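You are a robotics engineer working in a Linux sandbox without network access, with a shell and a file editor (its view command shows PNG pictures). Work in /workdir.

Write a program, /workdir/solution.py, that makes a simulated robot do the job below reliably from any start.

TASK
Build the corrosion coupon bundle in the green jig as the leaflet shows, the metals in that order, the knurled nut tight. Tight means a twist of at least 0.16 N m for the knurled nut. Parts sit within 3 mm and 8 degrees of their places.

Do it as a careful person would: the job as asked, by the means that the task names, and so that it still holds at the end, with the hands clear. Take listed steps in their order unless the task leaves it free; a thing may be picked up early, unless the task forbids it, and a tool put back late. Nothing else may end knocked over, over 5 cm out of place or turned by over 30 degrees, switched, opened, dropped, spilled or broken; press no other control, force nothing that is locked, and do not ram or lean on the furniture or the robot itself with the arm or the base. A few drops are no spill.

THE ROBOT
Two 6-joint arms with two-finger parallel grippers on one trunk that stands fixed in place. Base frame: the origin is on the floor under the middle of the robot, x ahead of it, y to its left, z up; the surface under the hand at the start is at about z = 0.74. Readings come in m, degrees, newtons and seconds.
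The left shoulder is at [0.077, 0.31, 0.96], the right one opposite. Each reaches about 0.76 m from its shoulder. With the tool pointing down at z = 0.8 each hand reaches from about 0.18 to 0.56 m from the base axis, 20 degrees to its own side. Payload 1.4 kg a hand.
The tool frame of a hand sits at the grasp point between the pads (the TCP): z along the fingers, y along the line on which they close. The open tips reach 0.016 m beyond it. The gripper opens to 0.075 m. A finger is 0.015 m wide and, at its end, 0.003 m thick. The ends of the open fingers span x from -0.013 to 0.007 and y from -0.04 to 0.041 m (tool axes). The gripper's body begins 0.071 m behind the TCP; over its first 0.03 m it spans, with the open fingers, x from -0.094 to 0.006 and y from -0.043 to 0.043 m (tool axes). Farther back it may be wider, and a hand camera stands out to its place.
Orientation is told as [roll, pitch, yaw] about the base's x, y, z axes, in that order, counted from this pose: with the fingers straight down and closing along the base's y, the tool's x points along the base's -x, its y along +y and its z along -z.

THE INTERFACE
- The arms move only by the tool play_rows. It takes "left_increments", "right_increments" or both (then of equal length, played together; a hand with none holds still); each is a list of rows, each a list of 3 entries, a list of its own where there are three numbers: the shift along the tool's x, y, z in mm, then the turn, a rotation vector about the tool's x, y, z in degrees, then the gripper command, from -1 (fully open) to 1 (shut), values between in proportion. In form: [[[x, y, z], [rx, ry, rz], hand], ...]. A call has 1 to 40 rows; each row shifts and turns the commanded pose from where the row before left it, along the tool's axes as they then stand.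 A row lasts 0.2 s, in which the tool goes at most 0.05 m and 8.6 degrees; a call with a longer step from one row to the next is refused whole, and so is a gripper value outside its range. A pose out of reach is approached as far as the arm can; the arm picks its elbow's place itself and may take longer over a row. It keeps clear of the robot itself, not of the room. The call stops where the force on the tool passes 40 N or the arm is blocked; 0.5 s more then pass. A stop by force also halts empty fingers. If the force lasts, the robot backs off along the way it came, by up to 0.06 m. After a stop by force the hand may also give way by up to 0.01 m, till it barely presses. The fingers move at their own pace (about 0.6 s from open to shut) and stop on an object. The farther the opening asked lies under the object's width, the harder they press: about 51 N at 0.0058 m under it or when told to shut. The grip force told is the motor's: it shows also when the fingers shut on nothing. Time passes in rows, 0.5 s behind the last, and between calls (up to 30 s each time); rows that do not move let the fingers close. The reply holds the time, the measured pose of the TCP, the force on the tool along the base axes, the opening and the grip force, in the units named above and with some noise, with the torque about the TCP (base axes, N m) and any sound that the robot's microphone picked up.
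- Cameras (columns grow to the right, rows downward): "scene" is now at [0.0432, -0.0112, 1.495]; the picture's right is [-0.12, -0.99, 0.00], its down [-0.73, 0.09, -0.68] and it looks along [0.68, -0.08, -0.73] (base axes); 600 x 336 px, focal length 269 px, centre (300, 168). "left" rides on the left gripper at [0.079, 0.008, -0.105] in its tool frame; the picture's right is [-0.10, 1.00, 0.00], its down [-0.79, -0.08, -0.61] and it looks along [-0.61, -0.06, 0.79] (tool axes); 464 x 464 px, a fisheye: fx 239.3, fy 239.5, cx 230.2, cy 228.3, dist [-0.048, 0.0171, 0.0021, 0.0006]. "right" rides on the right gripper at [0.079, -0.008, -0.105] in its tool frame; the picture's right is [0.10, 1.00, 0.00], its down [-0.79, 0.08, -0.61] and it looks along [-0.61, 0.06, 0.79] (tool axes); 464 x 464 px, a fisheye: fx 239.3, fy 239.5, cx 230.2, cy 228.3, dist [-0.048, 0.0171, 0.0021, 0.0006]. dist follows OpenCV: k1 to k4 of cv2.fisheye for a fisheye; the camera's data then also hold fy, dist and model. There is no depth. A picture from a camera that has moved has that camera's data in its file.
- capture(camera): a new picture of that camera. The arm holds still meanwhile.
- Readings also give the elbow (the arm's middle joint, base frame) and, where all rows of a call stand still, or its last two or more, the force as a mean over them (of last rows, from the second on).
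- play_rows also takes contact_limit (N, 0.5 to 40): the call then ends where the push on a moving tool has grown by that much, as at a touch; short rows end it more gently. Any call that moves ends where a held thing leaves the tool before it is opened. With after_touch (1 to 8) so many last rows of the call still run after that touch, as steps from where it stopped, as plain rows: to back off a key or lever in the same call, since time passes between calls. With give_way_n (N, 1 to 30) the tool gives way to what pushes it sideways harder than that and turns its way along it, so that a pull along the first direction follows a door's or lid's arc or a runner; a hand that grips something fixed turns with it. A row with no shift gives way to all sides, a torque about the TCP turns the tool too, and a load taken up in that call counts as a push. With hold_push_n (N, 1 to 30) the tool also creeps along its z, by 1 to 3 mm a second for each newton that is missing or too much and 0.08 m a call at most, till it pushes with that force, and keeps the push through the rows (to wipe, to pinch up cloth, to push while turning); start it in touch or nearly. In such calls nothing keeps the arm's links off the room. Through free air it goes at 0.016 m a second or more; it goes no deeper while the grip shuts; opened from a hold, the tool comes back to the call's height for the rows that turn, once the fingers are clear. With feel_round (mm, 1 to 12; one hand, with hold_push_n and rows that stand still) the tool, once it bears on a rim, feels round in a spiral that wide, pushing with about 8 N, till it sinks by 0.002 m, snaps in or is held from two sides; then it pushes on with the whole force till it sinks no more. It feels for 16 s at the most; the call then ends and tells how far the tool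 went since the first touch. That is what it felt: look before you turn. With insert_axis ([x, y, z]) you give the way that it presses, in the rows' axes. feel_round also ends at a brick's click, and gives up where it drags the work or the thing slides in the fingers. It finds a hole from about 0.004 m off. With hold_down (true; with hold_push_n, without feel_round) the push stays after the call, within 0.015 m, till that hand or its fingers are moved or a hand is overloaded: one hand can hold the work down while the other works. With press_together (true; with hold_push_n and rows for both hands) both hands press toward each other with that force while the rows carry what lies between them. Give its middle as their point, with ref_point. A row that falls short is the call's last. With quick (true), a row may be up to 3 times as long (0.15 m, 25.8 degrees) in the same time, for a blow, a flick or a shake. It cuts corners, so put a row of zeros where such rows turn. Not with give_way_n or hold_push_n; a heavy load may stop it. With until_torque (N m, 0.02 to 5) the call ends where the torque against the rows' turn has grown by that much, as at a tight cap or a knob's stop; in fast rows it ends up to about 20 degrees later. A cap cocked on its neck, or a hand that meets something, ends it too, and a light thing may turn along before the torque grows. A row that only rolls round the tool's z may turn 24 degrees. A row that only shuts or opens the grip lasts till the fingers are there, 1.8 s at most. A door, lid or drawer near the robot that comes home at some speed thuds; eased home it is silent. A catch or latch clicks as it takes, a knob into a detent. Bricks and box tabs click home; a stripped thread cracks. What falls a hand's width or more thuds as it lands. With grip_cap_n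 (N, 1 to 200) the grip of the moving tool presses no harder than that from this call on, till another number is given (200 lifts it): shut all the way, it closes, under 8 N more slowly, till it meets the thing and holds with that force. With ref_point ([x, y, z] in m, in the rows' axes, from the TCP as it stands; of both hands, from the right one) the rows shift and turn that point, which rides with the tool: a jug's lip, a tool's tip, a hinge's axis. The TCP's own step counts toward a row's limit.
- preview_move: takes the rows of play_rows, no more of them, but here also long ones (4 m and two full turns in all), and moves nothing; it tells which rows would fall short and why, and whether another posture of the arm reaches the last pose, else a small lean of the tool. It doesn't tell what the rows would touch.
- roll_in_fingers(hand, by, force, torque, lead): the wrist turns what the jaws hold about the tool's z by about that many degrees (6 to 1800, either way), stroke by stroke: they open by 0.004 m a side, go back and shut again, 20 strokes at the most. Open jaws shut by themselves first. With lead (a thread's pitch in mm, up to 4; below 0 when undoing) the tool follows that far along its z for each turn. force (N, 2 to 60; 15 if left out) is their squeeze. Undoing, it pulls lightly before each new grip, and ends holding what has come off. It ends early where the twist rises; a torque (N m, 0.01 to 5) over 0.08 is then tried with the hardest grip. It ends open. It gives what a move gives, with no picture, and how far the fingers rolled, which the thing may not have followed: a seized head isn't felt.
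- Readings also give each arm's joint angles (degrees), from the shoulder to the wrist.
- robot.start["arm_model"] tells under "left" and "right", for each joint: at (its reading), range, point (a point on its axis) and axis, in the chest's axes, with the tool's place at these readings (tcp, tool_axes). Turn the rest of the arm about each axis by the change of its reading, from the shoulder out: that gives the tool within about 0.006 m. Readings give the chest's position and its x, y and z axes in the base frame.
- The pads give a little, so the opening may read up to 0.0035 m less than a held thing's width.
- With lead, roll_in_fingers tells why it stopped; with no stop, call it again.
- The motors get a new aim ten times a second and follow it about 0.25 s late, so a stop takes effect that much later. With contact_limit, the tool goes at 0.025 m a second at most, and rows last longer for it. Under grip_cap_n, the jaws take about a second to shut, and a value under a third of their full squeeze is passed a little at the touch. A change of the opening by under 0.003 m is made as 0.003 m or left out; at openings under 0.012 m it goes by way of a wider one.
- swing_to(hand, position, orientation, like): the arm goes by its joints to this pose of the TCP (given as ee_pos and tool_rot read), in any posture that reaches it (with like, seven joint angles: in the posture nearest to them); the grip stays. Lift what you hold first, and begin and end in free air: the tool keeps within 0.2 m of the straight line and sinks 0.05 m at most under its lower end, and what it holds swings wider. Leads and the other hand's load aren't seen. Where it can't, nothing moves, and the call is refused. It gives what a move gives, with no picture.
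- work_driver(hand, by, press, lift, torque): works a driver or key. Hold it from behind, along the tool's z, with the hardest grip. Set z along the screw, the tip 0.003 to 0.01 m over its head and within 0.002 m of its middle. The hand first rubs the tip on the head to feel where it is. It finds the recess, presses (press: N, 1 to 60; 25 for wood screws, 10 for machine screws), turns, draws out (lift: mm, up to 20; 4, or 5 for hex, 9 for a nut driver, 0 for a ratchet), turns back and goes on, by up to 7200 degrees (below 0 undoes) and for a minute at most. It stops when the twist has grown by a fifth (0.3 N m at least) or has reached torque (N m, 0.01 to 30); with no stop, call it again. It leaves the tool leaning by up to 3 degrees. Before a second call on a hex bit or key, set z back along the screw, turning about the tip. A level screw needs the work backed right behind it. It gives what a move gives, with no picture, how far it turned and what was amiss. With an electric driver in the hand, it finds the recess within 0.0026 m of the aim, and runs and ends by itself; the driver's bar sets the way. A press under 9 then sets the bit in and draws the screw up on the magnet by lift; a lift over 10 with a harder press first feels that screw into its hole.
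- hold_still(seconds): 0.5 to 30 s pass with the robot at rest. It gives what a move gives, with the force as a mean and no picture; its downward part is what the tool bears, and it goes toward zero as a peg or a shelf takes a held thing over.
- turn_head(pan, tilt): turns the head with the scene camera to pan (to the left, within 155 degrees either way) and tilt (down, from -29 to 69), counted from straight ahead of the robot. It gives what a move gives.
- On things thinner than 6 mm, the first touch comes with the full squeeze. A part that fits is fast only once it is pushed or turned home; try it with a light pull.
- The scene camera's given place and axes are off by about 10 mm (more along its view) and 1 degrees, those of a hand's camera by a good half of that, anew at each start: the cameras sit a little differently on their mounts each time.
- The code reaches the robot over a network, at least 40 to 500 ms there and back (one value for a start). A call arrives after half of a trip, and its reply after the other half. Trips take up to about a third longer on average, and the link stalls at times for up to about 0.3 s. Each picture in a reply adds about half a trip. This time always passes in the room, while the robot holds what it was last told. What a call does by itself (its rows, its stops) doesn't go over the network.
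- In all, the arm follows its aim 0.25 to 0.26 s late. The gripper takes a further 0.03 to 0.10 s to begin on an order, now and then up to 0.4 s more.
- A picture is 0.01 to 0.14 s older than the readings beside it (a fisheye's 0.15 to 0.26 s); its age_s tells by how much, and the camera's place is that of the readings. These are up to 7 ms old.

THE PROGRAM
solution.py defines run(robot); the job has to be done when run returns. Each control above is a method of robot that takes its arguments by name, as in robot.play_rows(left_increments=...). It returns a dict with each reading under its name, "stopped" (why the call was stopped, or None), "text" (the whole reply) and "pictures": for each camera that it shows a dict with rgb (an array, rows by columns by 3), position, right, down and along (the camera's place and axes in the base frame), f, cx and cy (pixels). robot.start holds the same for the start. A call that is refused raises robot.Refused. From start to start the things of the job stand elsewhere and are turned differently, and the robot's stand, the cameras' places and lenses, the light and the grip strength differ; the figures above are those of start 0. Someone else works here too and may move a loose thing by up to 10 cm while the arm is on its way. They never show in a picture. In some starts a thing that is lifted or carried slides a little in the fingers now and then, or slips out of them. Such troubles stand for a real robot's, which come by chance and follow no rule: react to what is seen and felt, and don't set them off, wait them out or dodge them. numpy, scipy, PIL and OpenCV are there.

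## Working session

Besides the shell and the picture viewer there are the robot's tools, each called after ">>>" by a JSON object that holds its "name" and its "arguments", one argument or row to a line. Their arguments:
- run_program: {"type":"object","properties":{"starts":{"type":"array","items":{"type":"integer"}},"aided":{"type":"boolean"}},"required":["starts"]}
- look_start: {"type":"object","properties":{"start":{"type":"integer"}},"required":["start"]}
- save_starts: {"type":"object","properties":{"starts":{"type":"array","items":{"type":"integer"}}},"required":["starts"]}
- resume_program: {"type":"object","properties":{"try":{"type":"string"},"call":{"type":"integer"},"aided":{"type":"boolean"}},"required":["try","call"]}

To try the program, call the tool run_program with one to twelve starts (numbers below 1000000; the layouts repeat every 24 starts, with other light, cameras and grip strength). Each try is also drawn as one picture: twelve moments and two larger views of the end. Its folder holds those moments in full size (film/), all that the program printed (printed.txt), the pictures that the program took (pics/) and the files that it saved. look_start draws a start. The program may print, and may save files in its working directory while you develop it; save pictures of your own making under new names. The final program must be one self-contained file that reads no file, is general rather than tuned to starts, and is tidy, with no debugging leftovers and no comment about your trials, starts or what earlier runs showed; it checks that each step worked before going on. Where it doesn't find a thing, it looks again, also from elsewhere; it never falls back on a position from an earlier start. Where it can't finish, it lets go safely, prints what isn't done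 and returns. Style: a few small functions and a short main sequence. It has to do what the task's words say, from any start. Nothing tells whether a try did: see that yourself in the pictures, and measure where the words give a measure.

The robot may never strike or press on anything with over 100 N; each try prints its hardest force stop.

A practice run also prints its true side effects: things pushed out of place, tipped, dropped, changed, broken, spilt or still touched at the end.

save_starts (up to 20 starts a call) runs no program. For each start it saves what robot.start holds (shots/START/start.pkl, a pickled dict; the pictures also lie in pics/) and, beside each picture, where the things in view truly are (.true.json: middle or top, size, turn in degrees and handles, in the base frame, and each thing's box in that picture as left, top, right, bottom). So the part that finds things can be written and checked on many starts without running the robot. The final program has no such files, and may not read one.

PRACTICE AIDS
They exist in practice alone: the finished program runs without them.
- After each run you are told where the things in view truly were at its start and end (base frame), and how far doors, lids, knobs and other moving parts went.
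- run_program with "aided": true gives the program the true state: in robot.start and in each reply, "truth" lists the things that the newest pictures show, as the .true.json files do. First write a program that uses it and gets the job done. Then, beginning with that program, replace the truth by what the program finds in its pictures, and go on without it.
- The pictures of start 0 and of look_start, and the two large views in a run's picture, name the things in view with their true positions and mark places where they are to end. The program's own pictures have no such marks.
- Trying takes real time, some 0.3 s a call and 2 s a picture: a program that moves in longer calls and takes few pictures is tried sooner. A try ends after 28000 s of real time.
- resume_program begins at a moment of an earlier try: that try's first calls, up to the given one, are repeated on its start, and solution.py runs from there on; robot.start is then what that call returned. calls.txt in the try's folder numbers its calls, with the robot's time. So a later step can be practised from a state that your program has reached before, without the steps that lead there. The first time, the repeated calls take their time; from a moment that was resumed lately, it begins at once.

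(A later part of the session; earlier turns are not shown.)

```bash
cd /workdir && cat src/p5_task.py
```

```text
# ---------------------------------------------------------------- finding things

ORDER = ["copper", "lead", "brass", "iron", "aluminium"]
LOOKOUTS = [(0.33, 0.22, 0.16, -10, 0), (0.43, 0.11, 0.17, -15, 0), (0.53, 0.02, 0.17, -45, 33), (0.55, 0.10, 0.17, -15, 27),
            (0.50, 0.26, 0.16, -30, 15), (0.57, 0.36, 0.17, 5, 25), (0.43, 0.42, 0.17, 10, 0)]
FAR_LOOKOUTS = [(0.63, 0.22, 0.16, 0, 42), (0.60, 0.48, 0.16, 25, 40), (0.36, 0.56, 0.16, 45, 10)]


def find_kit(robot, arms, kit):
    """Find the jig and racks with the head camera and make theirs the frame of both arms."""
    picture = robot.start["pictures"]["scene"]
    for pan in (0, -25, 25, None):
        view = View(picture)
        view.T[2, 3] -= TABLE_Z
        found = kit_in_scene(view, kit)
        if found is not None:
            for arm in arms:
                arm.chain.frame = inv(found) @ arm.chain.frame
            return
        if pan is not None:
            robot.turn_head(pan=pan, tilt=55)
            picture = robot.capture(camera="scene")["pictures"]["scene"]
    raise Trouble("the jig was not found")


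def use(arm, arms):
    """Send the other arm home, out of this one's way."""
    for other in arms:
        if other is not arm:
            other.go_home()
    return arm


def enlist(kit, part, views):
    part.colour = part.shade([views[k] for k in nearest(views, part.middle())], part.P)
    kit.loose.append(part)


def take_stock(views, kit):
    """Add the spacers and the nut to the known loose parts: what one view shows and the others bear out best."""
    found, needed = [], {Spacer: len(ORDER) + 1 - sum(isinstance(part, Spacer) for part in kit.built), Nut: 1}
    for view, ring in product(views, needed):
        for part in rings_in(view, ring, kit):
            others = [other for other in views if other is not view and kit.in_sight(part, other.T[:3, 3])]
            others = [others[k] for k in nearest(others, part.middle())[:2]]
            part.P, part.share = part.fit(others + [view], part.P, (1.5, 1.5, 0.3, 1, 1, 1), (2, 2))
            found.append(part)
    for part in sorted(found, key=lambda part: -part.share):
        if all(np.linalg.norm((part.P - known.P)[:2, 3]) > 17 * MM for known in kit.loose):
            note("stock", part.name, part.P[:3, 3] / MM, round(part.share, 2))  #DEV
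            if part.share > 0.6 and needed[type(part)]:
                needed[type(part)] -= 1
                enlist(kit, part, views)


def survey(arms, lookouts):
    """Look the table over from these places with either hand."""
    views = []
    for arm, lookout in product(arms, lookouts):
        arm.opening = WIDE
        use(arm, arms).move(arm.over_table(*lookout))
        views.append(arm.look())
    return views


def name_coupons(views):
    """Tell the metals on the pegs apart by their colours against the white rack."""
    colours = []
    for peg in COUPON_PEGS:
        metal = peg + np.array([(x, y, 3) for x in (-18, -10, 10, 18) for y in (-7, 0, 7)]) * MM
        rack = peg + np.array([(x, y, -10) for x in (-15, 0, 15) for y in (-29, 29)]) * MM
        colours.append(np.median([np.subtract(*(np.median(np.log(view.sample(view.pixels(spots)) + 10), 0) for spots in (metal, rack)))
                                  for view in views if view.shows(view.pixels(metal)).all()], 0))
    red, green, blue = np.transpose(colours)
    note("colours", (red - green) * 100, (green - blue) * 100, green * 100)  #DEV
    left, coupons = list(range(5)), {}
    for name, mark in (("copper", red - green), ("brass", green - blue), ("iron", -green), ("lead", -green), ("aluminium", green)):
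        best = max(left, key=lambda k: mark[k])
        left.remove(best)
        coupons[name] = Plate(COUPON_PEGS[best], np.pi / 2, name + " coupon")
    return coupons


def find_again(arm, kit, part, wide=False):
    """Look at a part from close by and bring its pose up to date; wide looks farther round it."""
    view, guesses = arm.look(), [part.P]
    kit.mask(view, part)
    spread = (0.7, 0.7, 0.7, 3, 3, 3) if not part.stands else (2, 2, 1.5, 1, 1, 1) if isinstance(part, Ring) else (1.5, 1.5, 0.3, 3, 3, 40)
    if (wide or isinstance(part, Ring)) and part.stands and not part.racked():
        around_it = (8, 8, 0, 0, 0, {Rod: 250, Plate: 80}.get(type(part), 0)) if wide else (2, 2, 2.5, 0, 0, 0)
        guesses += [best_near([view], [edge_maps(view, blur)], part, part.P, around_it, tries=3000)[1] for blur in (1, 1.5, 2.5)]
    fits = [part.fit([view], guess, spread) for guess in guesses if guess is part.P or not kit.explains(part, guess)]
    P, share = max(fits, key=lambda fit: fit[1] - 15 * np.linalg.norm((fit[0] - part.P)[:3, 3]))
    if share < 0.35 and not part.misses(part.P):
        note("GONE", part.name, part.P[:3, 3] / MM, share)  #DEV
        raise Mislaid(f"the {part.name} has gone")
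    if share > 0.4 and not (isinstance(part, Rod) and part.racked()):
        part.P = P


def seat_of(part, kit):
    return {Rod: POCKET_FLOOR, Nut: THREAD_START}.get(type(part), JIG_TOP + sum(below.height for below in kit.built[1:]))


def search(arms, kit, lost, least=0.11):
    """Look for a lost part, which may have fallen into its seat, and for neighbours that it has knocked away."""
    views, near = survey(arms, LOOKOUTS), lost.lost_at
    close = [part for part in kit.loose if np.linalg.norm((part.middle() - near)[:2]) < 0.1]
    note("NEIGHBOURS", [(part.name, round(fit_in_place(views, part)[1], 2)) for part in close])  #DEV
    missing = [lost] + [part for part in close if fit_in_place(views, part)[1] < 0.35]
    while missing:
        _, P, part = max(((*whereabouts(views, kit, part, near, least if part is lost else 0.11), part) for part in missing),
                         key=lambda found: found[0])
        missing.remove(part)
        if P is not None:
            lay_down(kit, part, P)
            part.astray = True
            note("FOUND", part.name, part.middle() / MM, "axis", np.round(part.P[:3, 2] * 100), truth_of(None, part.P))  #DEV
            if part is lost:
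                seated = part.P[2, 2] > 0.99 and np.linalg.norm(part.P[:3, 3] - UP * seat_of(part, kit)) < 3.5 * MM
                kit.lost.remove(part)
                (kit.built if seated else kit.loose).append(part)


def look_further(arms, kit, wanted):
    """Look the whole table over; if that shows nothing new, search once more for what is lost."""
    known = len(kit.loose)
    take_stock(survey(arms, LOOKOUTS + FAR_LOOKOUTS), kit)
    lost = [part for part in kit.lost if wanted in (part, type(part))]
    if lost and len(kit.loose) == known:
        search(arms, kit, lost[-1], 0.06)


# ---------------------------------------------------------------- planning a grasp

TIP = np.array([6.5, 0, 14.6]) * MM
PAD = np.array([(x, 0, z) for z in np.arange(0, 14.7, 0.4) for x in np.arange(-16, 6.6, 0.5)
                if z < min(13.45 + 0.175 * x, 18 + 1.1 * x)]) * MM
FINGER_ROOM = 5 * MM
STEEPEST = 33 * DEG

# The tool takes the part at T, closing on span; lands: with its tips on what the part rests on.
# It then holds it over the jig with the heading yaw or, if that is None, lays it on the free table.
# With a pull it only bears on the part at T and draws it that far.
Plan = namedtuple("Plan", "cost arm part T span lands yaw pull", defaults=[None] * 7)


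def cheapest(*plans):
    return min((Plan(np.inf), *plans), key=lambda plan: plan.cost)


def grasp(part, place, yaw, lean):
    """The tool's pose for holding a part that stands at this place."""
    R = tool_axes(yaw, lean)
    tips = max(part.tips, -place[2]) if part.tips else 0
    behind = part.behind - (0 if tips else lean / (10 * DEG) * MM)
    return pose(R, place + UP * tips - heading(yaw) * behind - R @ TIP)


def pinch(R, point, depth):
    """The pose with axes R at which the pads cover a point and reach that deep below it."""
    pad = PAD @ R.T
    return pose(R, point - pad[np.abs(pad[:, 2] - pad[:, 2].min() - depth) < 0.7 * MM].mean(0))


def mouth(part):
    """Where a part's origin is as it begins to enter the pocket or to go over the rod."""
    return UP * (JIG_TOP if isinstance(part, Rod) else ROD_TOP)


def crowding(kit, part, T, span):
    """The cost of the opened hand at T being near to anything but this part; infinite if it touches."""
    points = apply(T, hand_points(span + 2 * FINGER_ROOM))
    behind = points[np.linalg.norm(points - T[:3, 3], axis=1) > 0.05]
    free = min(kit.clearance(points, [part]), behind[:, 2].min())
    return np.inf if free < 0 else 5 * max(0, 6 - free / MM)


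def blindness(arm, kit, part, T):
    return 0 if kit.in_sight(part, apply(shifted(T, UP * 0.012), arm.mount[:3, 3])) else 100


def best_heading(arm, kit, part, place, yaws, lean, over=0.0):
    """Of these headings the one that suits the arm best, with its cost; the cost is infinite if none does."""
    best = (np.inf, None)
    for off, yaw in sorted((abs(wrap(yaw - arm.bearing(place))), wrap(yaw)) for yaw in yaws):
        cost, T = 0.08 * off / DEG, grasp(part, place, yaw, lean)
        if cost < best[0] and off < 115 * DEG and arm.reaches(shifted(T, UP * over)):
            cost += crowding(kit, part, T, part.span) + (0 if over else blindness(arm, kit, part, T))
            best = min(best, (cost, yaw), key=lambda costed: costed[0])
    return best


def plan_to_jig(arms, kit, part):
    """The best way for one arm to take a standing part and hold it over the jig."""
    best, place = Plan(np.inf), part.P[:3, 3]
    yaws = yaw_of(part.P) + np.array([0, np.pi]) if isinstance(part, Plate) else np.arange(-180, 180, 15) * DEG
    for lean, arm in product(np.arange(6 * DEG, STEEPEST + 0.01, 3 * DEG), arms):
        if lean / DEG > best.cost or not part.stands:
            break
        cost, yaw = best_heading(arm, kit, part, place, yaws, lean)
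        if cost < np.inf:
            ends = {Plate: [0], Rod: yaw - yaw_of(part.P) + np.arange(6) * np.pi / 3}.get(type(part), yaws)
            more, end = best_heading(arm, kit, part, mouth(part) + UP * 0.003, ends, lean, 0.015)
            lands = place[2] < 8 * MM and not isinstance(part, Rod)
            best = cheapest(best, Plan(lean / DEG + cost + more, arm, part, grasp(part, place, yaw, lean), part.span, lands, end))
    return best


def free_middle(arm, kit):
    """A free place of the table that both arms reach."""
    grid = [apply(arm.chain.frame, [x, y, TABLE_Z]) * [1, 1, 0] for x in (0.36, 0.33, 0.39) for y in np.arange(-0.12, 0.13, 0.03)]
    return max(grid, key=lambda p: min(kit.clearance(p + [[0, 0, 0.005], [-0.06, 0, 0.03]]), 0.06) - 0.1 * np.linalg.norm(p - grid[4]))


def landing(arm, kit, part, grip, span, place):
    """How to set a part, held by grip, upright at a place or else on its side: a cost and the tool's pose.

    A plate's length, and the axis of a part on its side, are to lie across the robot's way.
    """
    endwise = abs(grip[1, 2]) > 0.7
    for tilt, slack in ((0, part.steady), (-np.pi / 2, 15 * DEG), (np.pi / 2, 15 * DEG))[2 * endwise:]:
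        wanted = wrap(np.arctan2(-grip[0, 2], -grip[2, 2]) + tilt, np.pi if part.two_sided else 2 * np.pi) * (not endwise)
        leans = [np.clip(wanted, -most, most) for most in np.array([66, 54, 42, 30, 18]) * DEG]
        yaws = [-90, 90] if tilt and not endwise or isinstance(part, Plate) and span < part.span else [0]
        if not tilt and not isinstance(part, Plate):
            yaws = arm.bearing(place) / DEG + np.array([0, -30, 30, -60, 60, -90, 90, -135, 135])
        for lean, yaw in product((lean for lean in dict.fromkeys(leans) if abs(lean - wanted) < slack), yaws):
            T = pose(tool_axes(yaw * DEG, lean))
            hull = apply(T @ grip, part.hull())
            T[:3, 3] = place - [*hull[:, :2].mean(0), min(hull[:, 2].min(), apply(T, PAD)[:, 2].min())]
            if arm.reaches(T) and arm.reaches(shifted(T, UP * 0.03)) and crowding(kit, part, T, span) < 20:
                return (0.5 * abs(lean - wanted) + 1.5 * max(0, abs(lean) - 51 * DEG)) / DEG + 120 * bool(tilt), T
    return np.inf, None


def plan_to_middle(arms, kit, part):
    """The best way to take up a part, however it lies, and to set it right where both arms reach it."""
    ways = []
    for (point, closing, span, cost), arm, lean in product(part.pinches(), arms, np.arange(-42, 52, 3) * DEG):
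        point, closing = apply(part.P, point), part.P[:3, :3] @ closing
        yaw, slope = np.arctan2(-closing[0], closing[1]), np.arcsin(closing[2])
        off = abs(wrap(yaw - arm.bearing(point)))
        if abs(slope) < 27 * DEG and off < (115 if lean > 0 else 150) * DEG:
            cost += (abs(lean - 6 * DEG) + 1.5 * abs(slope) + 0.08 * off) / DEG
            ways.append((cost, arm, turn(heading(yaw) * slope) @ tool_axes(yaw, lean), point, span))
    best, middle = Plan(np.inf), free_middle(arms[0], kit)
    for cost, arm, R, point, span in sorted(ways, key=lambda way: way[0]):
        T = pinch(R, point, 4 * MM)
        if cost > best.cost or not arm.reaches(T):
            continue
        below = kit.drop(apply(T, np.vstack([hand_points(span + 2 * spare) for spare in (0, FINGER_ROOM)])), [part])
        if below < -3.6 * MM:
            continue
        lands = below < 5 * MM
        T = pinch(R, point, 4 * MM + below * lands)
        cost += crowding(kit, part, shifted(T, UP * 0.004 * lands), span) + blindness(arm, kit, part, T) + 8 * max(0, -below / MM - 2.5)
        if cost < best.cost:
            cost += landing(arm, kit, part, inv(T) @ part.P, span, middle)[0]
            best = cheapest(best, Plan(cost, arm, part, T, span, lands))
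    return best


def plan_to_draw(arms, kit, part):
    """The best way to draw a part nearer, under the lower finger of the open hand rolled on its side."""
    best, middle, hull = Plan(np.inf), part.middle(), apply(part.P, part.hull())
    for way, lean, off, side, arm in product((50, 30), range(54, 71, 4), range(-30, 31, 10), (-1, 1), arms):
        yaw, cost = arm.bearing(middle) + off * DEG, lean + 0.3 * abs(off) - way
        R, pull = tool_axes(yaw, lean * DEG, side * np.pi / 2), -heading(yaw) * way * MM
        rim = [*middle[:2], hull[:, 2].max()] + heading(yaw) * (((hull - middle) @ heading(yaw)).max() + 3 * MM)
        T = pose(R, rim - R @ [MM, side * (WIDE / 2 + 2.7 * MM), TIP[2]])
        if cost < best.cost and kit.clearance(np.vstack(np.linspace(hull, hull + pull, 6)[2:]), [part]) > 0.01 and arm.reaches(T, 0.7 * MARGIN):
            cost += max(crowding(kit, part, shifted(T, s * pull), WIDE - 2 * FINGER_ROOM) for s in (0, 0.5, 1))
            best = cheapest(best, Plan(cost + blindness(arm, kit, part, T), arm, part, T, pull=pull))
    return best


def best_plan(arms, kit, wanted):
    """A wanted part that has gone astray comes first; last, other strays that may cover it are cleared away."""
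    parts = [part for part in kit.loose if wanted in (part, type(part))]
    strays = [part for part in kit.loose if part.astray]
    choices = [*product(([part for part in strays if part in parts], parts), (plan_to_jig, plan_to_middle, plan_to_draw)),
               ([part for part in strays if part not in parts], plan_to_middle)]
    plans = (cheapest(*(planner(arms, kit, part) for part in group)) for group, planner in choices)
    return next((plan for plan in plans if plan.cost < np.inf), None)


# ---------------------------------------------------------------- handling

def come_over(kit, plan, height):
    """Bring the hand to rest that high over its planned place on the part; returns that place in the part's frame."""
    arm, part = plan.arm, plan.part
    hold = inv(part.P) @ plan.T
    arm.move(shifted(plan.T, UP * 0.05))
    find_again(arm, kit, part, wide=True)
    for _ in range(4):
        arm.settle(shifted(part.P @ hold, UP * height))
        find_again(arm, kit, part)
        note("hover", gap(arm.T, shifted(part.P @ hold, UP * height)) / MM)  #DEV
        if np.linalg.norm((arm.T - part.P @ hold)[:2, 3]) < 2 * MM:
            break
    return hold


def draw_nearer(kit, plan):
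    arm, part = plan.arm, plan.part
    arm.opening = WIDE
    come_over(kit, plan, 0.01)
    arm.touch_down(0.02, arm.push)
    note("bears", gap(arm.T, plan.T) / MM, arm.push)  #DEV
    arm.shift(plan.pull)
    note("drawn", gap(arm.T, plan.T) / MM, arm.push)  #DEV
    arm.shift(UP * 0.03, rest=2)
    part.P = shifted(part.P, plan.pull)
    find_again(arm, kit, part, wide=True)
    note("now", part.P[:3, 3] / MM, truth_of(arm, part.P))  #DEV


def pick_up(kit, plan):
    arm, part = plan.arm, plan.part
    rises = apply(part.P, part.hull())[:, 2].max() - apply(plan.T, PAD)[:, 2].min()
    wide = arm.opening = plan.span + 2 * FINGER_ROOM + 0.014 * (isinstance(part, Rod) and part.stands)
    hold = come_over(kit, plan, min(rises, 0.013) + 0.003)
    free_push = arm.push
    arm.shift((part.P @ hold - arm.T)[:3, 3] + UP * 0.002 * plan.lands, 0.003)
    if plan.lands:
        arm.touch_down(0.014, free_push)
    arm.set_opening(0)
    note("gripped", round(arm.width / MM, 1), arm.push, apply(arm.T, TIP) / MM, part.P[:3, 3] / MM)  #DEV
    if not arm.grips(plan.span):
        arm.set_opening(wide)
        raise Mislaid(f"the fingers missed the {part.name}")
    view = arm.look()
    P = shifted(part.P, UP * ((arm.T - part.P @ hold)[2, 3] - 0.9 * MM if plan.lands else 0.4 * MM))
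    if part.stands:
        P = upright(P[:3, 3], yaw_of(arm.T @ pose(tool_axes(0, 0)) if isinstance(part, Ring) else P))
    arm.held, arm.grip, arm.span = part, inv(arm.T) @ P, plan.span
    arm.grip[1, 3] -= part.middle(arm.grip)[1]
    if plan.yaw is not None:
        check_hold(arm, view, 0.1 if isinstance(part, Rod) and part.racked() else 1)
    kit.loose.remove(part)
    kit.pegs = [peg for peg in kit.pegs if np.linalg.norm(peg - part.P[:3, 3]) > 0.01]
    arm.shift(UP * 0.025)


def check_hold(arm, view, play=1.0):
    """Measure how the held part lies in the fingers; returns its pose."""
    across = 1.5 if isinstance(arm.held, Rod) else 0.1
    P, share = arm.held.fit([view], arm.T @ arm.grip, np.array([1.5, across, 0.1, 10, 10, 20]) * play)
    arm.grip = inv(arm.T) @ P
    note("hold", round(share, 2), arm.grip[:3, 3] / MM, truth_of(arm, P))  #DEV
    return P


def put_down(arm, kit):
    """Set the held part on the free table."""
    part = arm.held
    T = landing(arm, kit, part, arm.grip, arm.span, free_middle(arm, kit))[1]
    if T is None:
        raise Trouble(f"there is no way to put the {part.name} down")
    arm.move(shifted(T, UP * 0.035), CRUISE + 0.06 * isinstance(part, Rod))
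    arm.look()
    arm.settle(shifted(T, UP * 0.012))
    arm.touch_down(0.03, arm.push)
    note("put down", gap(arm.T, T) / MM, arm.push, np.round((arm.T @ arm.grip)[:3, 2] * 100))  #DEV
    P, arm.held = arm.T @ arm.grip, None
    lay_down(kit, part, upright(part.middle(P) * [1, 1, 0], yaw_of(P)) if abs(P[2, 2]) > 0.5 else P)
    part.astray, part.missed_at = not part.stands, ()
    kit.loose.append(part)
    arm.set_opening(min(arm.span + 0.024, WIDE))
    arm.shift(UP * 0.03)


def enter(arm, yaw):
    """Bring the held part some way into the pocket or onto the rod, varying the aim where it is blocked; False if all fails."""
    part, aim = arm.held, mouth(arm.held)
    turned = yaw + yaw_of(arm.T @ arm.grip) - yaw_of(arm.T @ pose(tool_axes(0, 0)))
    if not isinstance(part, Ring):
        turned -= wrap(turned, np.pi / 3 if isinstance(part, Rod) else np.pi)

    def hand_for(place):
        return upright(place, turned + twist) @ inv(arm.grip)

    for attempt in range(15):
        if attempt % 3 == 0:
            vary = (0, 1, -1, 2, -2)[attempt // 3]
            twist = vary * 10 * DEG * isinstance(part, Rod)
            arm.move(hand_for(mouth(part) + UP * 0.022), 0 if attempt else CRUISE + max(0, part.tips - 0.02))
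            view = arm.look()
            check_hold(arm, view)
            if not isinstance(part, Rod):
                P, share = RodTip(aim).fit([view], upright(mouth(part)), (1.5, 1.5, 0.1, 10, 10, 1), (4, 2, 2))
                aim = (P[:3, 3] if share > 0.68 else mouth(part)) + heading(yaw) * vary * 1.4 * MM
        for rise in (0.0045 if attempt % 3 else 0.007, 0.0045, 0.0055):
            arm.settle(hand_for(aim + UP * rise))
            P = check_hold(arm, arm.look())
            note("over", (P[:3, 3] - aim) / MM, turn_of(P[:3, :3] @ turn(-UP * (turned + twist))) / MM)  #DEV
            if np.linalg.norm(P[:2, 3] - aim[:2]) < 1.2 * MM and P[2, 3] < aim[2] + 6.5 * MM:
                break
        free_push = arm.push
        arm.shift(aim - UP * 0.002 - P[:3, 3], 0.002)
        for _ in range(6):
            off = (arm.T @ arm.grip)[:3, 3] - aim
            if off[2] < -5.5 * MM or np.hypot(*off[:2]) > 3.2 * MM or arm.touch_down(0.002, free_push):
                break
        P = arm.T @ arm.grip
        note("entered", attempt, (P[:3, 3] - aim) / MM, arm.push)  #DEV
        if aim[2] - P[2, 3] > 4 * MM:
            return True
        view = arm.look()
        P = arm.T @ arm.grip
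        arm.grip = inv(arm.T) @ shifted(P, UP * 0.6 * (aim[2] - 0.6 * MM - P[2, 3]))
        P = check_hold(arm, view)
        note("BLOCKED", (P[:3, 3] - aim) / MM)  #DEV
    return False


def build_in(arm, kit):
    """Lower the part that has entered to its place in the bundle, let go and see that it is there."""
    part, seat = arm.held, seat_of(arm.held, kit)
    P, arm.held = arm.T @ arm.grip, None
    down, fingers = P[2, 3] - seat - 2 * MM, apply(arm.T, hand_points(part.span + 6 * MM))
    down = min([drop for drop in np.arange(0, down, 0.002) if kit.clearance(fingers - UP * drop, kit.built[:1]) < 2 * MM] + [down])
    if down > MM:
        arm.shift(-UP * down, 0.004, contact_limit=8)
    note("lowered", (arm.T @ arm.grip)[:3, 3] / MM, round((P[2, 3] - down - (arm.T @ arm.grip)[2, 3]) / MM, 1), round(seat / MM), arm.push)  #DEV
    arm.set_opening(part.span + 6 * MM)
    arm.shift(UP * (ROD_TOP + 0.014 - apply(arm.T, TIP)[2]), 0.012, rest=2)
    part.P, share = part.fit([arm.look()], upright(UP * seat, yaw_of(P)), (1, 1, 0.3, 5, 5, 50))
    note("SEATED", part.name, round(share, 2), truth_of(arm, part.P))  #DEV
    if share < (0.33 if isinstance(part, Plate) else 0.5):
        raise Mislaid(f"the {part.name} is not in its seat")
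    kit.built.append(part)


def recover(arms, kit, arm, part):
    """Let go, back away and look for a part that was missed or lost."""
    part.lost_at, arm.held = part.middle(arm.T @ arm.grip if arm.held else None), None
    part.missed_at += (part.middle(),)
    arm.set_opening(max(arm.opening, arm.width, part.span + 2 * FINGER_ROOM))
    arm.shift(UP * max(0.01, 0.13 - arm.T[2, 3]), 0.02, rest=2)
    kit.loose = [other for other in kit.loose if other is not part]
    kit.lost.append(part)
    search(arms, kit, part)


def carry_out(arms, kit, plan):
    note("DRAW" if plan.pull is not None else "FERRY" if plan.yaw is None else "PLAN", plan.part.name, plan.part.P[:3, 3] / MM, plan.arm.side, round(plan.cost), "lean/yaw/end", np.degrees([np.arccos(-plan.T[2, 2]), np.arctan2(plan.T[1, 2], plan.T[0, 2]), plan.yaw or 0]), round((plan.span or 0) / MM), plan.lands)  #DEV
    arm = use(plan.arm, arms)
    try:
        if plan.pull is not None:
            return draw_nearer(kit, plan)
        pick_up(kit, plan)
        if plan.yaw is not None and enter(arm, plan.yaw):
            build_in(arm, kit)
        else:
            put_down(arm, kit)
    except Mislaid:
        recover(arms, kit, arm, plan.part)


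def fit_part(arms, kit, wanted):
    """Build in the wanted part, or of the wanted kind the one that is easiest to bring to the jig."""
    built, looks = len(kit.built), 0
    for _ in range(18):
        plan = best_plan(arms, kit, wanted)
        if plan is not None:
            carry_out(arms, kit, plan)
        elif looks < 2:
            look_further(arms, kit, wanted)
            looks += 1
        else:
            raise Trouble(f"no {wanted.name} was found where the fingers can take it")
        if len(kit.built) > built:
            return
    raise Trouble(f"the {wanted.name} could not be brought to the jig")
```

```bash
cd /workdir && cat src/p6_nut.py src/p4_parts.py
```

```text
# ---------------------------------------------------------------- the nut

TWIST = 0.26


class Stroke:
    """A clockwise turn of a hand about the rod, after a run-up. It learns how the joints lag along its way."""
    KNOTS = [2, 6, 10, 14, 18]

    def __init__(self, arms, nut):
        self.nut = nut
        for self.lean in np.arange(12, 31, 3) * DEG:
            ways = [(arm, [yaw for yaw in arm.bearing(0 * UP) + np.arange(-65, 66, 5) * DEG if arm.reaches(self.hand(yaw, 0.01))])
                    for arm in arms]
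            self.arm, yaws = max(ways, key=lambda way: len(way[1]))
            if len(yaws) > 22:
                break
        if len(yaws) < 10:
            raise Trouble("no arm can turn the nut")
        self.yaws = np.linspace(yaws[-1], yaws[0], 19)
        self.lags, self.passes, self.idle_twists, self.at = np.zeros((5, 6)), np.zeros(5), [], 2
        note("stroke", self.arm.side, np.degrees([self.lean, yaws[-1], yaws[0]]))  #DEV

    def hand(self, yaw, rise):
        return grasp(self.nut, UP * (THREAD_START + (1 - self.lean / (12 * DEG)) * MM + rise), yaw, self.lean)

    def joints(self, rise):
        """The joints along the stroke, and the commands for them on the way there and on the way back."""
        joints = [self.arm.home]
        for yaw in self.yaws[::-1]:
            joints.append(self.arm.solve(self.hand(yaw, rise), joints[-1], MARGIN / 2)[0])
        joints = np.array(joints[:0:-1])
        slack = np.clip(np.gradient(joints, axis=0) / (0.3 * DEG), -1, 1) * FRICTION
        lags = np.transpose([np.interp(range(19), self.KNOTS, lag) for lag in self.lags.T])
        return joints, joints - lags + slack, joints - lags - slack

    def go(self, knot, rise, learn=True, **options):
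        """Go on to a knot, or back to the first on a higher way; False if the robot broke the move off."""
        joints, forth, _ = self.joints(rise)
        aims = list(forth[self.at + 1 if knot else 0:self.KNOTS[knot] + 1])
        if knot == 0:
            back = self.joints(rise + 8 * MM)[2]
            aims = [back[self.at], *back[self.at:0:-1], *aims]
        done = self.arm.play(aims, 0.02, **options)
        self.at = np.abs(joints - self.arm.q).sum(1).argmin()
        if done and learn:
            self.passes[knot] += 1
            self.lags[knot] += np.clip(self.arm.q - joints[self.KNOTS[knot]], -2 * DEG, 2 * DEG) / min(self.passes[knot], 3)
        self.error = (self.arm.T - self.hand(self.yaws[self.KNOTS[knot]], rise))[:3, 3]
        note("knot", knot, done, self.error / MM, "twist", self.twist(), "push", self.arm.push, "width", round(self.arm.width / MM, 1))  #DEV
        return done

    def twist(self):
        return self.arm.reply[self.arm.side + "_moment"][2]

    def rehearse(self):
        """Run through the stroke in free air, to learn its lags and the twist that the joints' friction feigns."""
        self.arm.opening = self.nut.span + 0.024
        self.arm.move(self.hand(self.yaws[2], 0.03))
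        self.arm.look()
        for rise in (0.014, 0.007):
            for knot in range(5):
                self.go(knot, rise)
                self.idle_twists.append(self.twist())
                if knot % 2 == 0:
                    self.arm.look()

    def take_hold(self):
        """Go back and grip the nut; returns the rise at which the hand then bears down on it a little."""
        for attempt in range(12):
            if self.go(0, 0) and np.abs(self.error).max() < (2 + attempt / 4) * MM:
                self.arm.set_opening(0)
                if self.arm.grips(self.nut.span):
                    return min(self.error[2], 0) - 1.5 * MM
                self.arm.set_opening(self.nut.span + 0.024)
            if attempt % 3 == 2:
                self.arm.shift(UP * 0.02, rest=2)
                self.arm.look()
        raise Trouble("the fingers do not find the nut on the rod")

    def tighten(self, rise):
        """Turn on in small steps till the twist is reached; returns the highest twist."""
        forth, idle, most = self.joints(rise)[1], np.mean(self.idle_twists[:2] + self.idle_twists[5:7]), 0.0
        for k in np.arange(2.4, 7.3, 0.4):
            self.arm.play([np.array([np.interp(k, range(19), aim) for aim in forth.T])], rest=3)
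            most, self.at = max(most, self.twist() - idle), int(k)
            note("tighten", round(k, 1), round(self.twist() - idle, 2), round(idle, 2), round(self.arm.width / MM, 1), self.arm.push)  #DEV
            if most > TWIST or not self.arm.grips(self.nut.span):
                break
        return most


def screw_down(arms, kit):
    """Turn the nut down stroke by stroke and tighten it."""
    nut = kit.built[-1]
    stroke = Stroke(arms, nut)
    arm = use(stroke.arm, arms)
    stroke.rehearse()
    seated, tries = False, 0
    for _ in range(60):
        rise, twist = stroke.take_hold(), 0.0
        if seated:
            twist = stroke.tighten(rise)
            seated = twist > 0.1
            tries += seated
        else:
            seated = not stroke.go(4, rise, False, until_torque=0.1)
        arm.set_opening(nut.span + 0.018)
        if twist > TWIST - 0.02 * (tries - 1) or tries == 4:
            break
    arm.shift(UP * 0.03, 0.01, rest=2)
    note("TWIST", twist)  #DEV
    if twist < 0.2:
        raise Trouble("the nut did not come tight")
    inspect(arm.look(), *kit.built[-2:])


def inspect(view, plate, nut):
    """See that the nut sits on the upper end plate and that this is still square."""
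    P, share = nut.fit([view], upright(UP * NUT_SEAT), (1, 1, 1, 5, 5, 1))
    note("NUT", P[:3, 3] / MM, share, truth_of(None, P))  #DEV
    if share < 0.5 or P[2, 3] > NUT_SEAT + 2.5 * MM:
        raise Trouble("the nut is not seen to sit on the end plate")
    view.hide(apply(P, nut.hull()), 1)
    fits = [plate.fit([view], upright(plate.P[:3, 3], yaw * DEG), (1, 1, 1, 5, 5, 60)) for yaw in range(0, 180, 12)]
    P, share = max(fits, key=lambda fit: fit[1])
    note("TOP", P[:3, 3] / MM, wrap(yaw_of(P), np.pi) / DEG, np.array([fit[1] for fit in fits]) * 100)  #DEV
    if abs(wrap(yaw_of(P), np.pi)) > 8 * DEG:
        raise Trouble("the upper end plate has turned")


# ---------------------------------------------------------------- the job

def prepare(robot, arms, kit):
    """Find the kit, calibrate the hands and take stock; returns the parts in the leaflet's order."""
    for arm in arms:
        arm.go_home()
    find_kit(robot, arms, kit)
    for arm in arms:
        for reach in (0.26, 0.3, 0.22):
            arm.move(arm.over_table(reach, 0.32, 0.13, 20, 0), 0.13)
            if arm.calibrate():
                break
        else:
            raise Trouble(f"the {arm.side} camera does not show the fingers")
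    views = kit.first_views = survey(arms, LOOKOUTS)
    coupons = name_coupons(views)
    rod, ends = Rod(ROD_STAND), [Plate(peg, np.pi / 2, "end plate") for peg in END_PLATE_PEGS]
    for part in [rod, *ends, *coupons.values()]:
        enlist(kit, part, views)
    take_stock(views, kit)
    return [rod, ends[0], Spacer, *(part for metal in ORDER for part in (coupons[metal], Spacer)), ends[1], Nut]


def clear_hands(arms, kit):
    """Put down what is still held and take both arms away."""
    for arm in arms:
        try:
            if arm.held:
                put_down(use(arm, arms), kit)
            arm.set_opening(max(arm.opening, min(arm.width + 0.012, WIDE)))
            arm.go_home()
        except (Trouble, arm.robot.Refused) as trouble:
            print("Hands not clear:", trouble)


def run(robot):
    kit = Kit()
    arms = [Arm(robot, side, kit) for side in ("left", "right")]
    try:
        steps = prepare(robot, arms, kit)
        for wanted in steps:
            checkpoint(arms, kit, steps, wanted)  #DEV
            fit_part(arms, kit, wanted)
        checkpoint(arms, kit, steps, None)  #DEV
        if not DEV_NUT: raise Trouble("dev stop")  #DEV
        screw_down(arms, kit)
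        print("The bundle is built and the nut is tight.")
    except (Trouble, robot.Refused) as trouble:
        note("TROUBLE", trouble)  #DEV
        print(f"Not done: {trouble}. Built in so far: {', '.join(part.name for part in kit.built) or 'nothing'}.")
    clear_hands(arms, kit)


# ---------------------------------------------------------------- the parts
# A part's frame has its origin in the middle of its underside and z along its hole.

def prism_outline(corners, bottom, top, eye, spacing):
    edges = [loop(corners, top, spacing)]
    for a, b in zip(corners, np.roll(corners, -1, 0)):
        if unit(np.array([b[1] - a[1], a[0] - b[0]])) @ (eye[:2] - a) > 0.3 * np.linalg.norm(eye):
            edges.append(line([*a, bottom], [*b, bottom], int(np.linalg.norm(b - a) / spacing) + 1, 0.15))
    return np.vstack(edges)


class Part:
    """P is where it is. The fingers close across its span, along its y, their tips above its underside and behind its hole.

    It stands if it is upright on the table or in its place on a rack.
    Spreads of a pose are in mm along and mrad about the part's own axes; leeway is the one for searches.
    """
    tips, behind, two_sided, steady = 0.0, 5 * MM, False, 30 * DEG
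    stands, astray, missed_at, lost_at = True, False, (), None

    def __init__(self, place, yaw=0.0, name=None):
        self.P, self.name = upright(place, yaw), name or self.name

    def middle(self, P=None):
        return apply(self.P if P is None else P, UP * self.height / 2)

    def misses(self, P):
        """How often it has been missed at about this pose."""
        return sum(np.linalg.norm(self.middle(P) - place) < 10 * MM for place in self.missed_at)

    def racked(self):
        return self.stands and any(np.linalg.norm(self.P[:3, 3] - place) < 4 * MM for place in PEGS + [ROD_STAND])

    def rest_at(self, P):
        """Take a pose as found, and make it exact where the part is about level or a round part lies on its side."""
        middle, R, self.stands = self.middle(P), P[:3, :3], False
        if self.two_sided and R[2, 2] < 0:
            R = R @ turn([np.pi, 0, 0])
        if R[2, 2] > 0.96 and np.ptp(self.hull() @ R[2]) < self.height + 3 * MM:
            R, foot = turn(UP * yaw_of(R)), middle - UP * self.height / 2
            for place in [foot * [1, 1, 0]] + {"plate": PEGS, "rod": [ROD_STAND]}.get(self.kind, []):
                if np.linalg.norm(foot - place) < 3.5 * MM:
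                    middle[2], self.stands = place[2] + self.height / 2, True
        elif self.kind != "plate":
            across = unit(np.cross(UP, R[:, 2]))
            R = np.c_[across, np.cross(R[:, 2], across), R[:, 2]]
        self.P = pose(R, middle - self.middle(pose(R)))

    def seen_from(self, view, P):
        return self.outline(apply(inv(P), view.T[:3, 3]))

    def shade(self, views, P):
        """The colour of the part, if it is at P, in logarithms and against that of the table."""
        spots = apply(P, self.inside())
        return np.median([np.log(np.median(view.sample(view.pixels(spots)), 0) + 10) - np.log(np.median(view.rgb[view.free > 0], 0) + 10)
                          for view in views], 0)

    def likeness(self, views, P):
        """From 0 to 1, how well the colour at P matches the one that this part had at first."""
        off = self.shade(views, P) - self.colour
        return 1 / (1 + (off.mean() / 0.8) ** 2 + (off.std() / 0.15) ** 2)

    def fit(self, views, P, spread, reaches=(5, 3, 2, 2)):
        """Refine a pose within spread; also tells the share of the outline that then lies on edges."""
        shots = [(view, lambda x, edges=self.seen_from(view, P): placed(P @ nudged(np.eye(4), x), edges)) for view in views]
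        x, _, share = fit_edges(shots, np.array(spread) * MM, reaches=reaches, faint=2.5)
        if len(views) == 1: note("fit", self.name, round(share, 2), x / MM)  #DEV
        if len(views) == 1: keep(None, views[0], shots[0][1](x))  #DEV
        return P @ nudged(np.eye(4), x), share


class Ring(Part):
    kind, leeway = "ring", np.array([4, 4, 4, 150, 150, 0])

    def outline(self, eye):
        radius, front = self.span / 2, np.arctan2(eye[1], eye[0])
        ends = UP * self.height, UP * self.collar
        near, far, bore = (*ends, ends[0]) if eye[2] > self.height / 2 else (*ends[::-1], 0 * UP)
        return np.vstack([arc(near, radius, 32), arc(bore, self.hole / 2, 16), arc(far, radius, 12, front, 2.6),
                          flanks(near + (far - near) / 4, far, radius, eye, 3)])

    def inside(self):
        return arc(UP * (self.height + self.collar) / 2, (self.span + self.hole) / 4, 12)[:, 0]

    def rests(self):
        lying = [turn(UP * yaw) @ turn([0, np.pi / 2, 0]) for yaw in np.arange(0, 360, 30) * DEG]
        return [np.eye(3)] * 2 + (lying[:6] if self.two_sided else lying + [turn([np.pi, 0, 0])] * 2)

    def hull(self):
        return np.vstack([arc(UP * z, self.span / 2, 16)[:, 0] for z in (0, self.height)])

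    def pinches(self):
        """Ways to hold it: the point between the pads, the line on which they close, the span there and a cost."""
        ways = [(UP * (self.height + self.collar) / 2, heading(a * DEG), self.span, 0) for a in range(0, 360, 15)]
        return ways + [(UP * self.height / 2, side * UP, self.height, 0) for side in (-1, 1)]


class Spacer(Ring):
    name, span, hole, height, collar, two_sided = "spacer", 14 * MM, 6.6 * MM, 8 * MM, 0.0, True


class Nut(Ring):
    name, span, hole, height, collar, behind = "knurled nut", 26 * MM, 6.1 * MM, 13 * MM, 4 * MM, 7.5 * MM


class Plate(Part):
    kind, leeway = "plate", np.array([4, 4, 4, 150, 150, 150])
    span, height, tips, two_sided, steady = 51 * MM, 3 * MM, -2.5 * MM, True, 50 * DEG

    def outline(self, eye):
        return np.vstack([prism_outline(PLATE, 0, self.height, eye, 2 * MM), arc(UP * self.height, 3.3 * MM, 14)])

    def inside(self):
        return [(x * MM, y * MM, 1.5 * MM) for x in (-7, 0, 7) for y in (-18, -10, 10, 18)]

    def rests(self):
        slopes = [np.eye(3)] + [turn(heading(a * DEG) * 0.5) for a in (0, 90, 180, 270)]
        return [turn(UP * yaw) @ slope for yaw in np.arange(0, 180, 20) * DEG for slope in slopes]

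    def hull(self):
        return np.vstack([np.c_[PLATE, np.full(4, z)] for z in (0, self.height)] + [loop(PLATE, 0, 4 * MM)[:, 0]])

    def pinches(self):
        ways = [(x, 0, a, self.span, abs(x) * 2) for x in (0, -6, 6) for a in (90, 270)]
        ways += [(0, y, a, 25.4 * MM, 10 + abs(y)) for y in (0, -8, 8, -16, 16) for a in (0, 180)]
        return [(np.array([x, y, 1.5]) * MM, heading(a * DEG), span, cost) for x, y, a, span, cost in ways]


class Rod(Part):
    kind, leeway = "rod", np.array([1.5, 3, 10, 60, 50, 0])
    name, span, height, tips, steady = "tie rod", 6 * MM, 94 * MM, 72 * MM, 2 * DEG

    def outline(self, eye):
        head = loop(POCKET * 0.955, 12 * MM, 1.2 * MM)
        behind = unit(head[:, 0, :2]) @ unit(eye[:2]) < -0.88
        edges = [head[~behind], flanks(UP * 0.02, UP * 0.09, self.span / 2, eye, 16)]
        if eye[2] < 0.6 * np.linalg.norm(eye) + 0.02:
            front = np.arctan2(eye[1], eye[0])
            edges = [edges[1], flanks(UP * 0.002, UP * 0.01, 7 * MM, eye, 6), arc(UP * self.height, 2.5 * MM, 4, front, 2.6)]
            edges += [arc(UP * z, 7 * MM, 8, front, 2.4) for z in (0, 12 * MM)]
        return np.vstack(edges)

    def inside(self):
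        return np.linspace(UP * 0.005, UP * 0.09, 12)

    def rests(self):
        standing = [turn(UP * yaw) for yaw in np.arange(0, 360, 70) * DEG]
        return standing + [turn(UP * yaw) @ turn([0, 93 * DEG, 0]) for yaw in np.arange(0, 360, 8) * DEG]

    def hull(self):
        return np.vstack([arc(UP * z, self.span / 2 if z > 0.012 else 7 * MM, 4, np.pi / 4)[:, 0] for z in np.linspace(0, self.height, 20)])

    def pinches(self):
        return [(UP * z * MM, heading(a * DEG), self.span, abs(z - 68) / 2) for z in (68, 53, 82, 38, 24) for a in range(0, 360, 12)]


class RodTip(Part):
    """The free end of the rod that stands in the jig; its origin is on the end face."""
    name = "rod tip"

    def outline(self, eye):
        back = np.arctan2(-eye[1], -eye[0])
        return np.vstack([arc([0, 0, 0], 2 * MM, 8, back, 2.4), flanks(-UP * 0.012, -UP * 0.0015, 3 * MM, eye, 8)])


def flattened(view, centre, half, z):
    """The picture laid on the level z, one pixel to the millimetre: colours, where they are known, and the places."""
    steps = np.arange(-half, half + MM / 2, MM)
    places = np.stack(np.broadcast_arrays(centre[0] + steps[:, None], centre[1] + steps, z), -1)
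    uv = view.pixels(places)
    return np.log(view.sample(uv) + 10), view.shows(uv), places


def around(image, radius, n=12):
    """The image as seen radius pixels away in each of n directions."""
    moves = [np.float32([[1, 0, x], [0, 1, y]]) for x, y, _ in arc([0, 0, 0], radius, n)[:, 0]]
    return np.array([cv2.warpAffine(image, move, image.shape[::-1], borderMode=cv2.BORDER_REPLICATE) for move in moves])


def bare_table(colours, known):
    """The wide plain areas of a flattened picture."""
    smooth = cv2.GaussianBlur(colours, (0, 0), 1.0)
    slope = np.hypot(*(np.abs(cv2.Sobel(smooth, cv2.CV_32F, k, 1 - k)).max(2) for k in (0, 1))) / 8
    plain = cv2.erode(((slope < 0.018) & known).astype(np.uint8), np.ones((5, 5)))
    _, labels, stats, _ = cv2.connectedComponentsWithStats(plain, connectivity=4)
    room = cv2.distanceTransform(plain, cv2.DIST_L2, 3)
    return np.isin(labels, [k for k in np.unique(labels[room > 22]) if stats[k, 4] > 3000])


def rings_in(view, ring, kit):
    """The spacers, or nuts, that stand on the table in this view."""
    colours, known, places = flattened(view, view.T[:3, 3] + 0.1 * view.T[:3, 2], 0.28, ring.height)
    light = cv2.GaussianBlur(colours.mean(2), (0, 0), 0.8)
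    radius = ring.span / 2 / MM
    rim = around(light, (radius + 3.3) / 2)
    hole = np.sort(rim, 0)[1] - light
    table = around(bare_table(colours, known).astype(np.float32), radius + 16, 16).mean(0)
    if ring is Nut:
        yellow = cv2.GaussianBlur(colours[..., :2].mean(2) - colours[..., 2], (0, 0), 1.5)
        face = np.maximum(*(around(image, radius - 4).min(0) - np.sort(around(image, radius + 10), 0)[-3] for image in (yellow, light)))
        score = 2 * np.minimum(hole, face)
    else:
        ground = np.median(around(light, radius + 3), 0)
        alone_in_glare = (ground > np.log(GLARE + 10)) & (table > 0.65)
        score = np.where(alone_in_glare, hole, np.minimum(hole, 4 * (rim.mean(0) - ground)))
    seen = around(known.astype(np.float32), radius).min(0) > 0.5
    by_the_kit = (np.abs(places[..., 0]) < 0.07) & (np.abs(places[..., 1] - 0.05) < 0.35)
    score[~seen | ((table < 0.2) & ~by_the_kit)] = 0
    peaks = (score == cv2.dilate(score, np.ones((13, 13)))) & (score > 0.12)
    rings = [ring(place * [1, 1, 0]) for place in places[peaks] if not kit.covers(place)]
    rings = [part for part in rings if kit.in_sight(part, view.T[:3, 3])]
    for part in rings:
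        part.P, part.share = part.fit([view], part.P, (2, 2, 0.5, 1, 1, 1), (2, 2))
    return [part for part in rings if part.share > 0.62]
```

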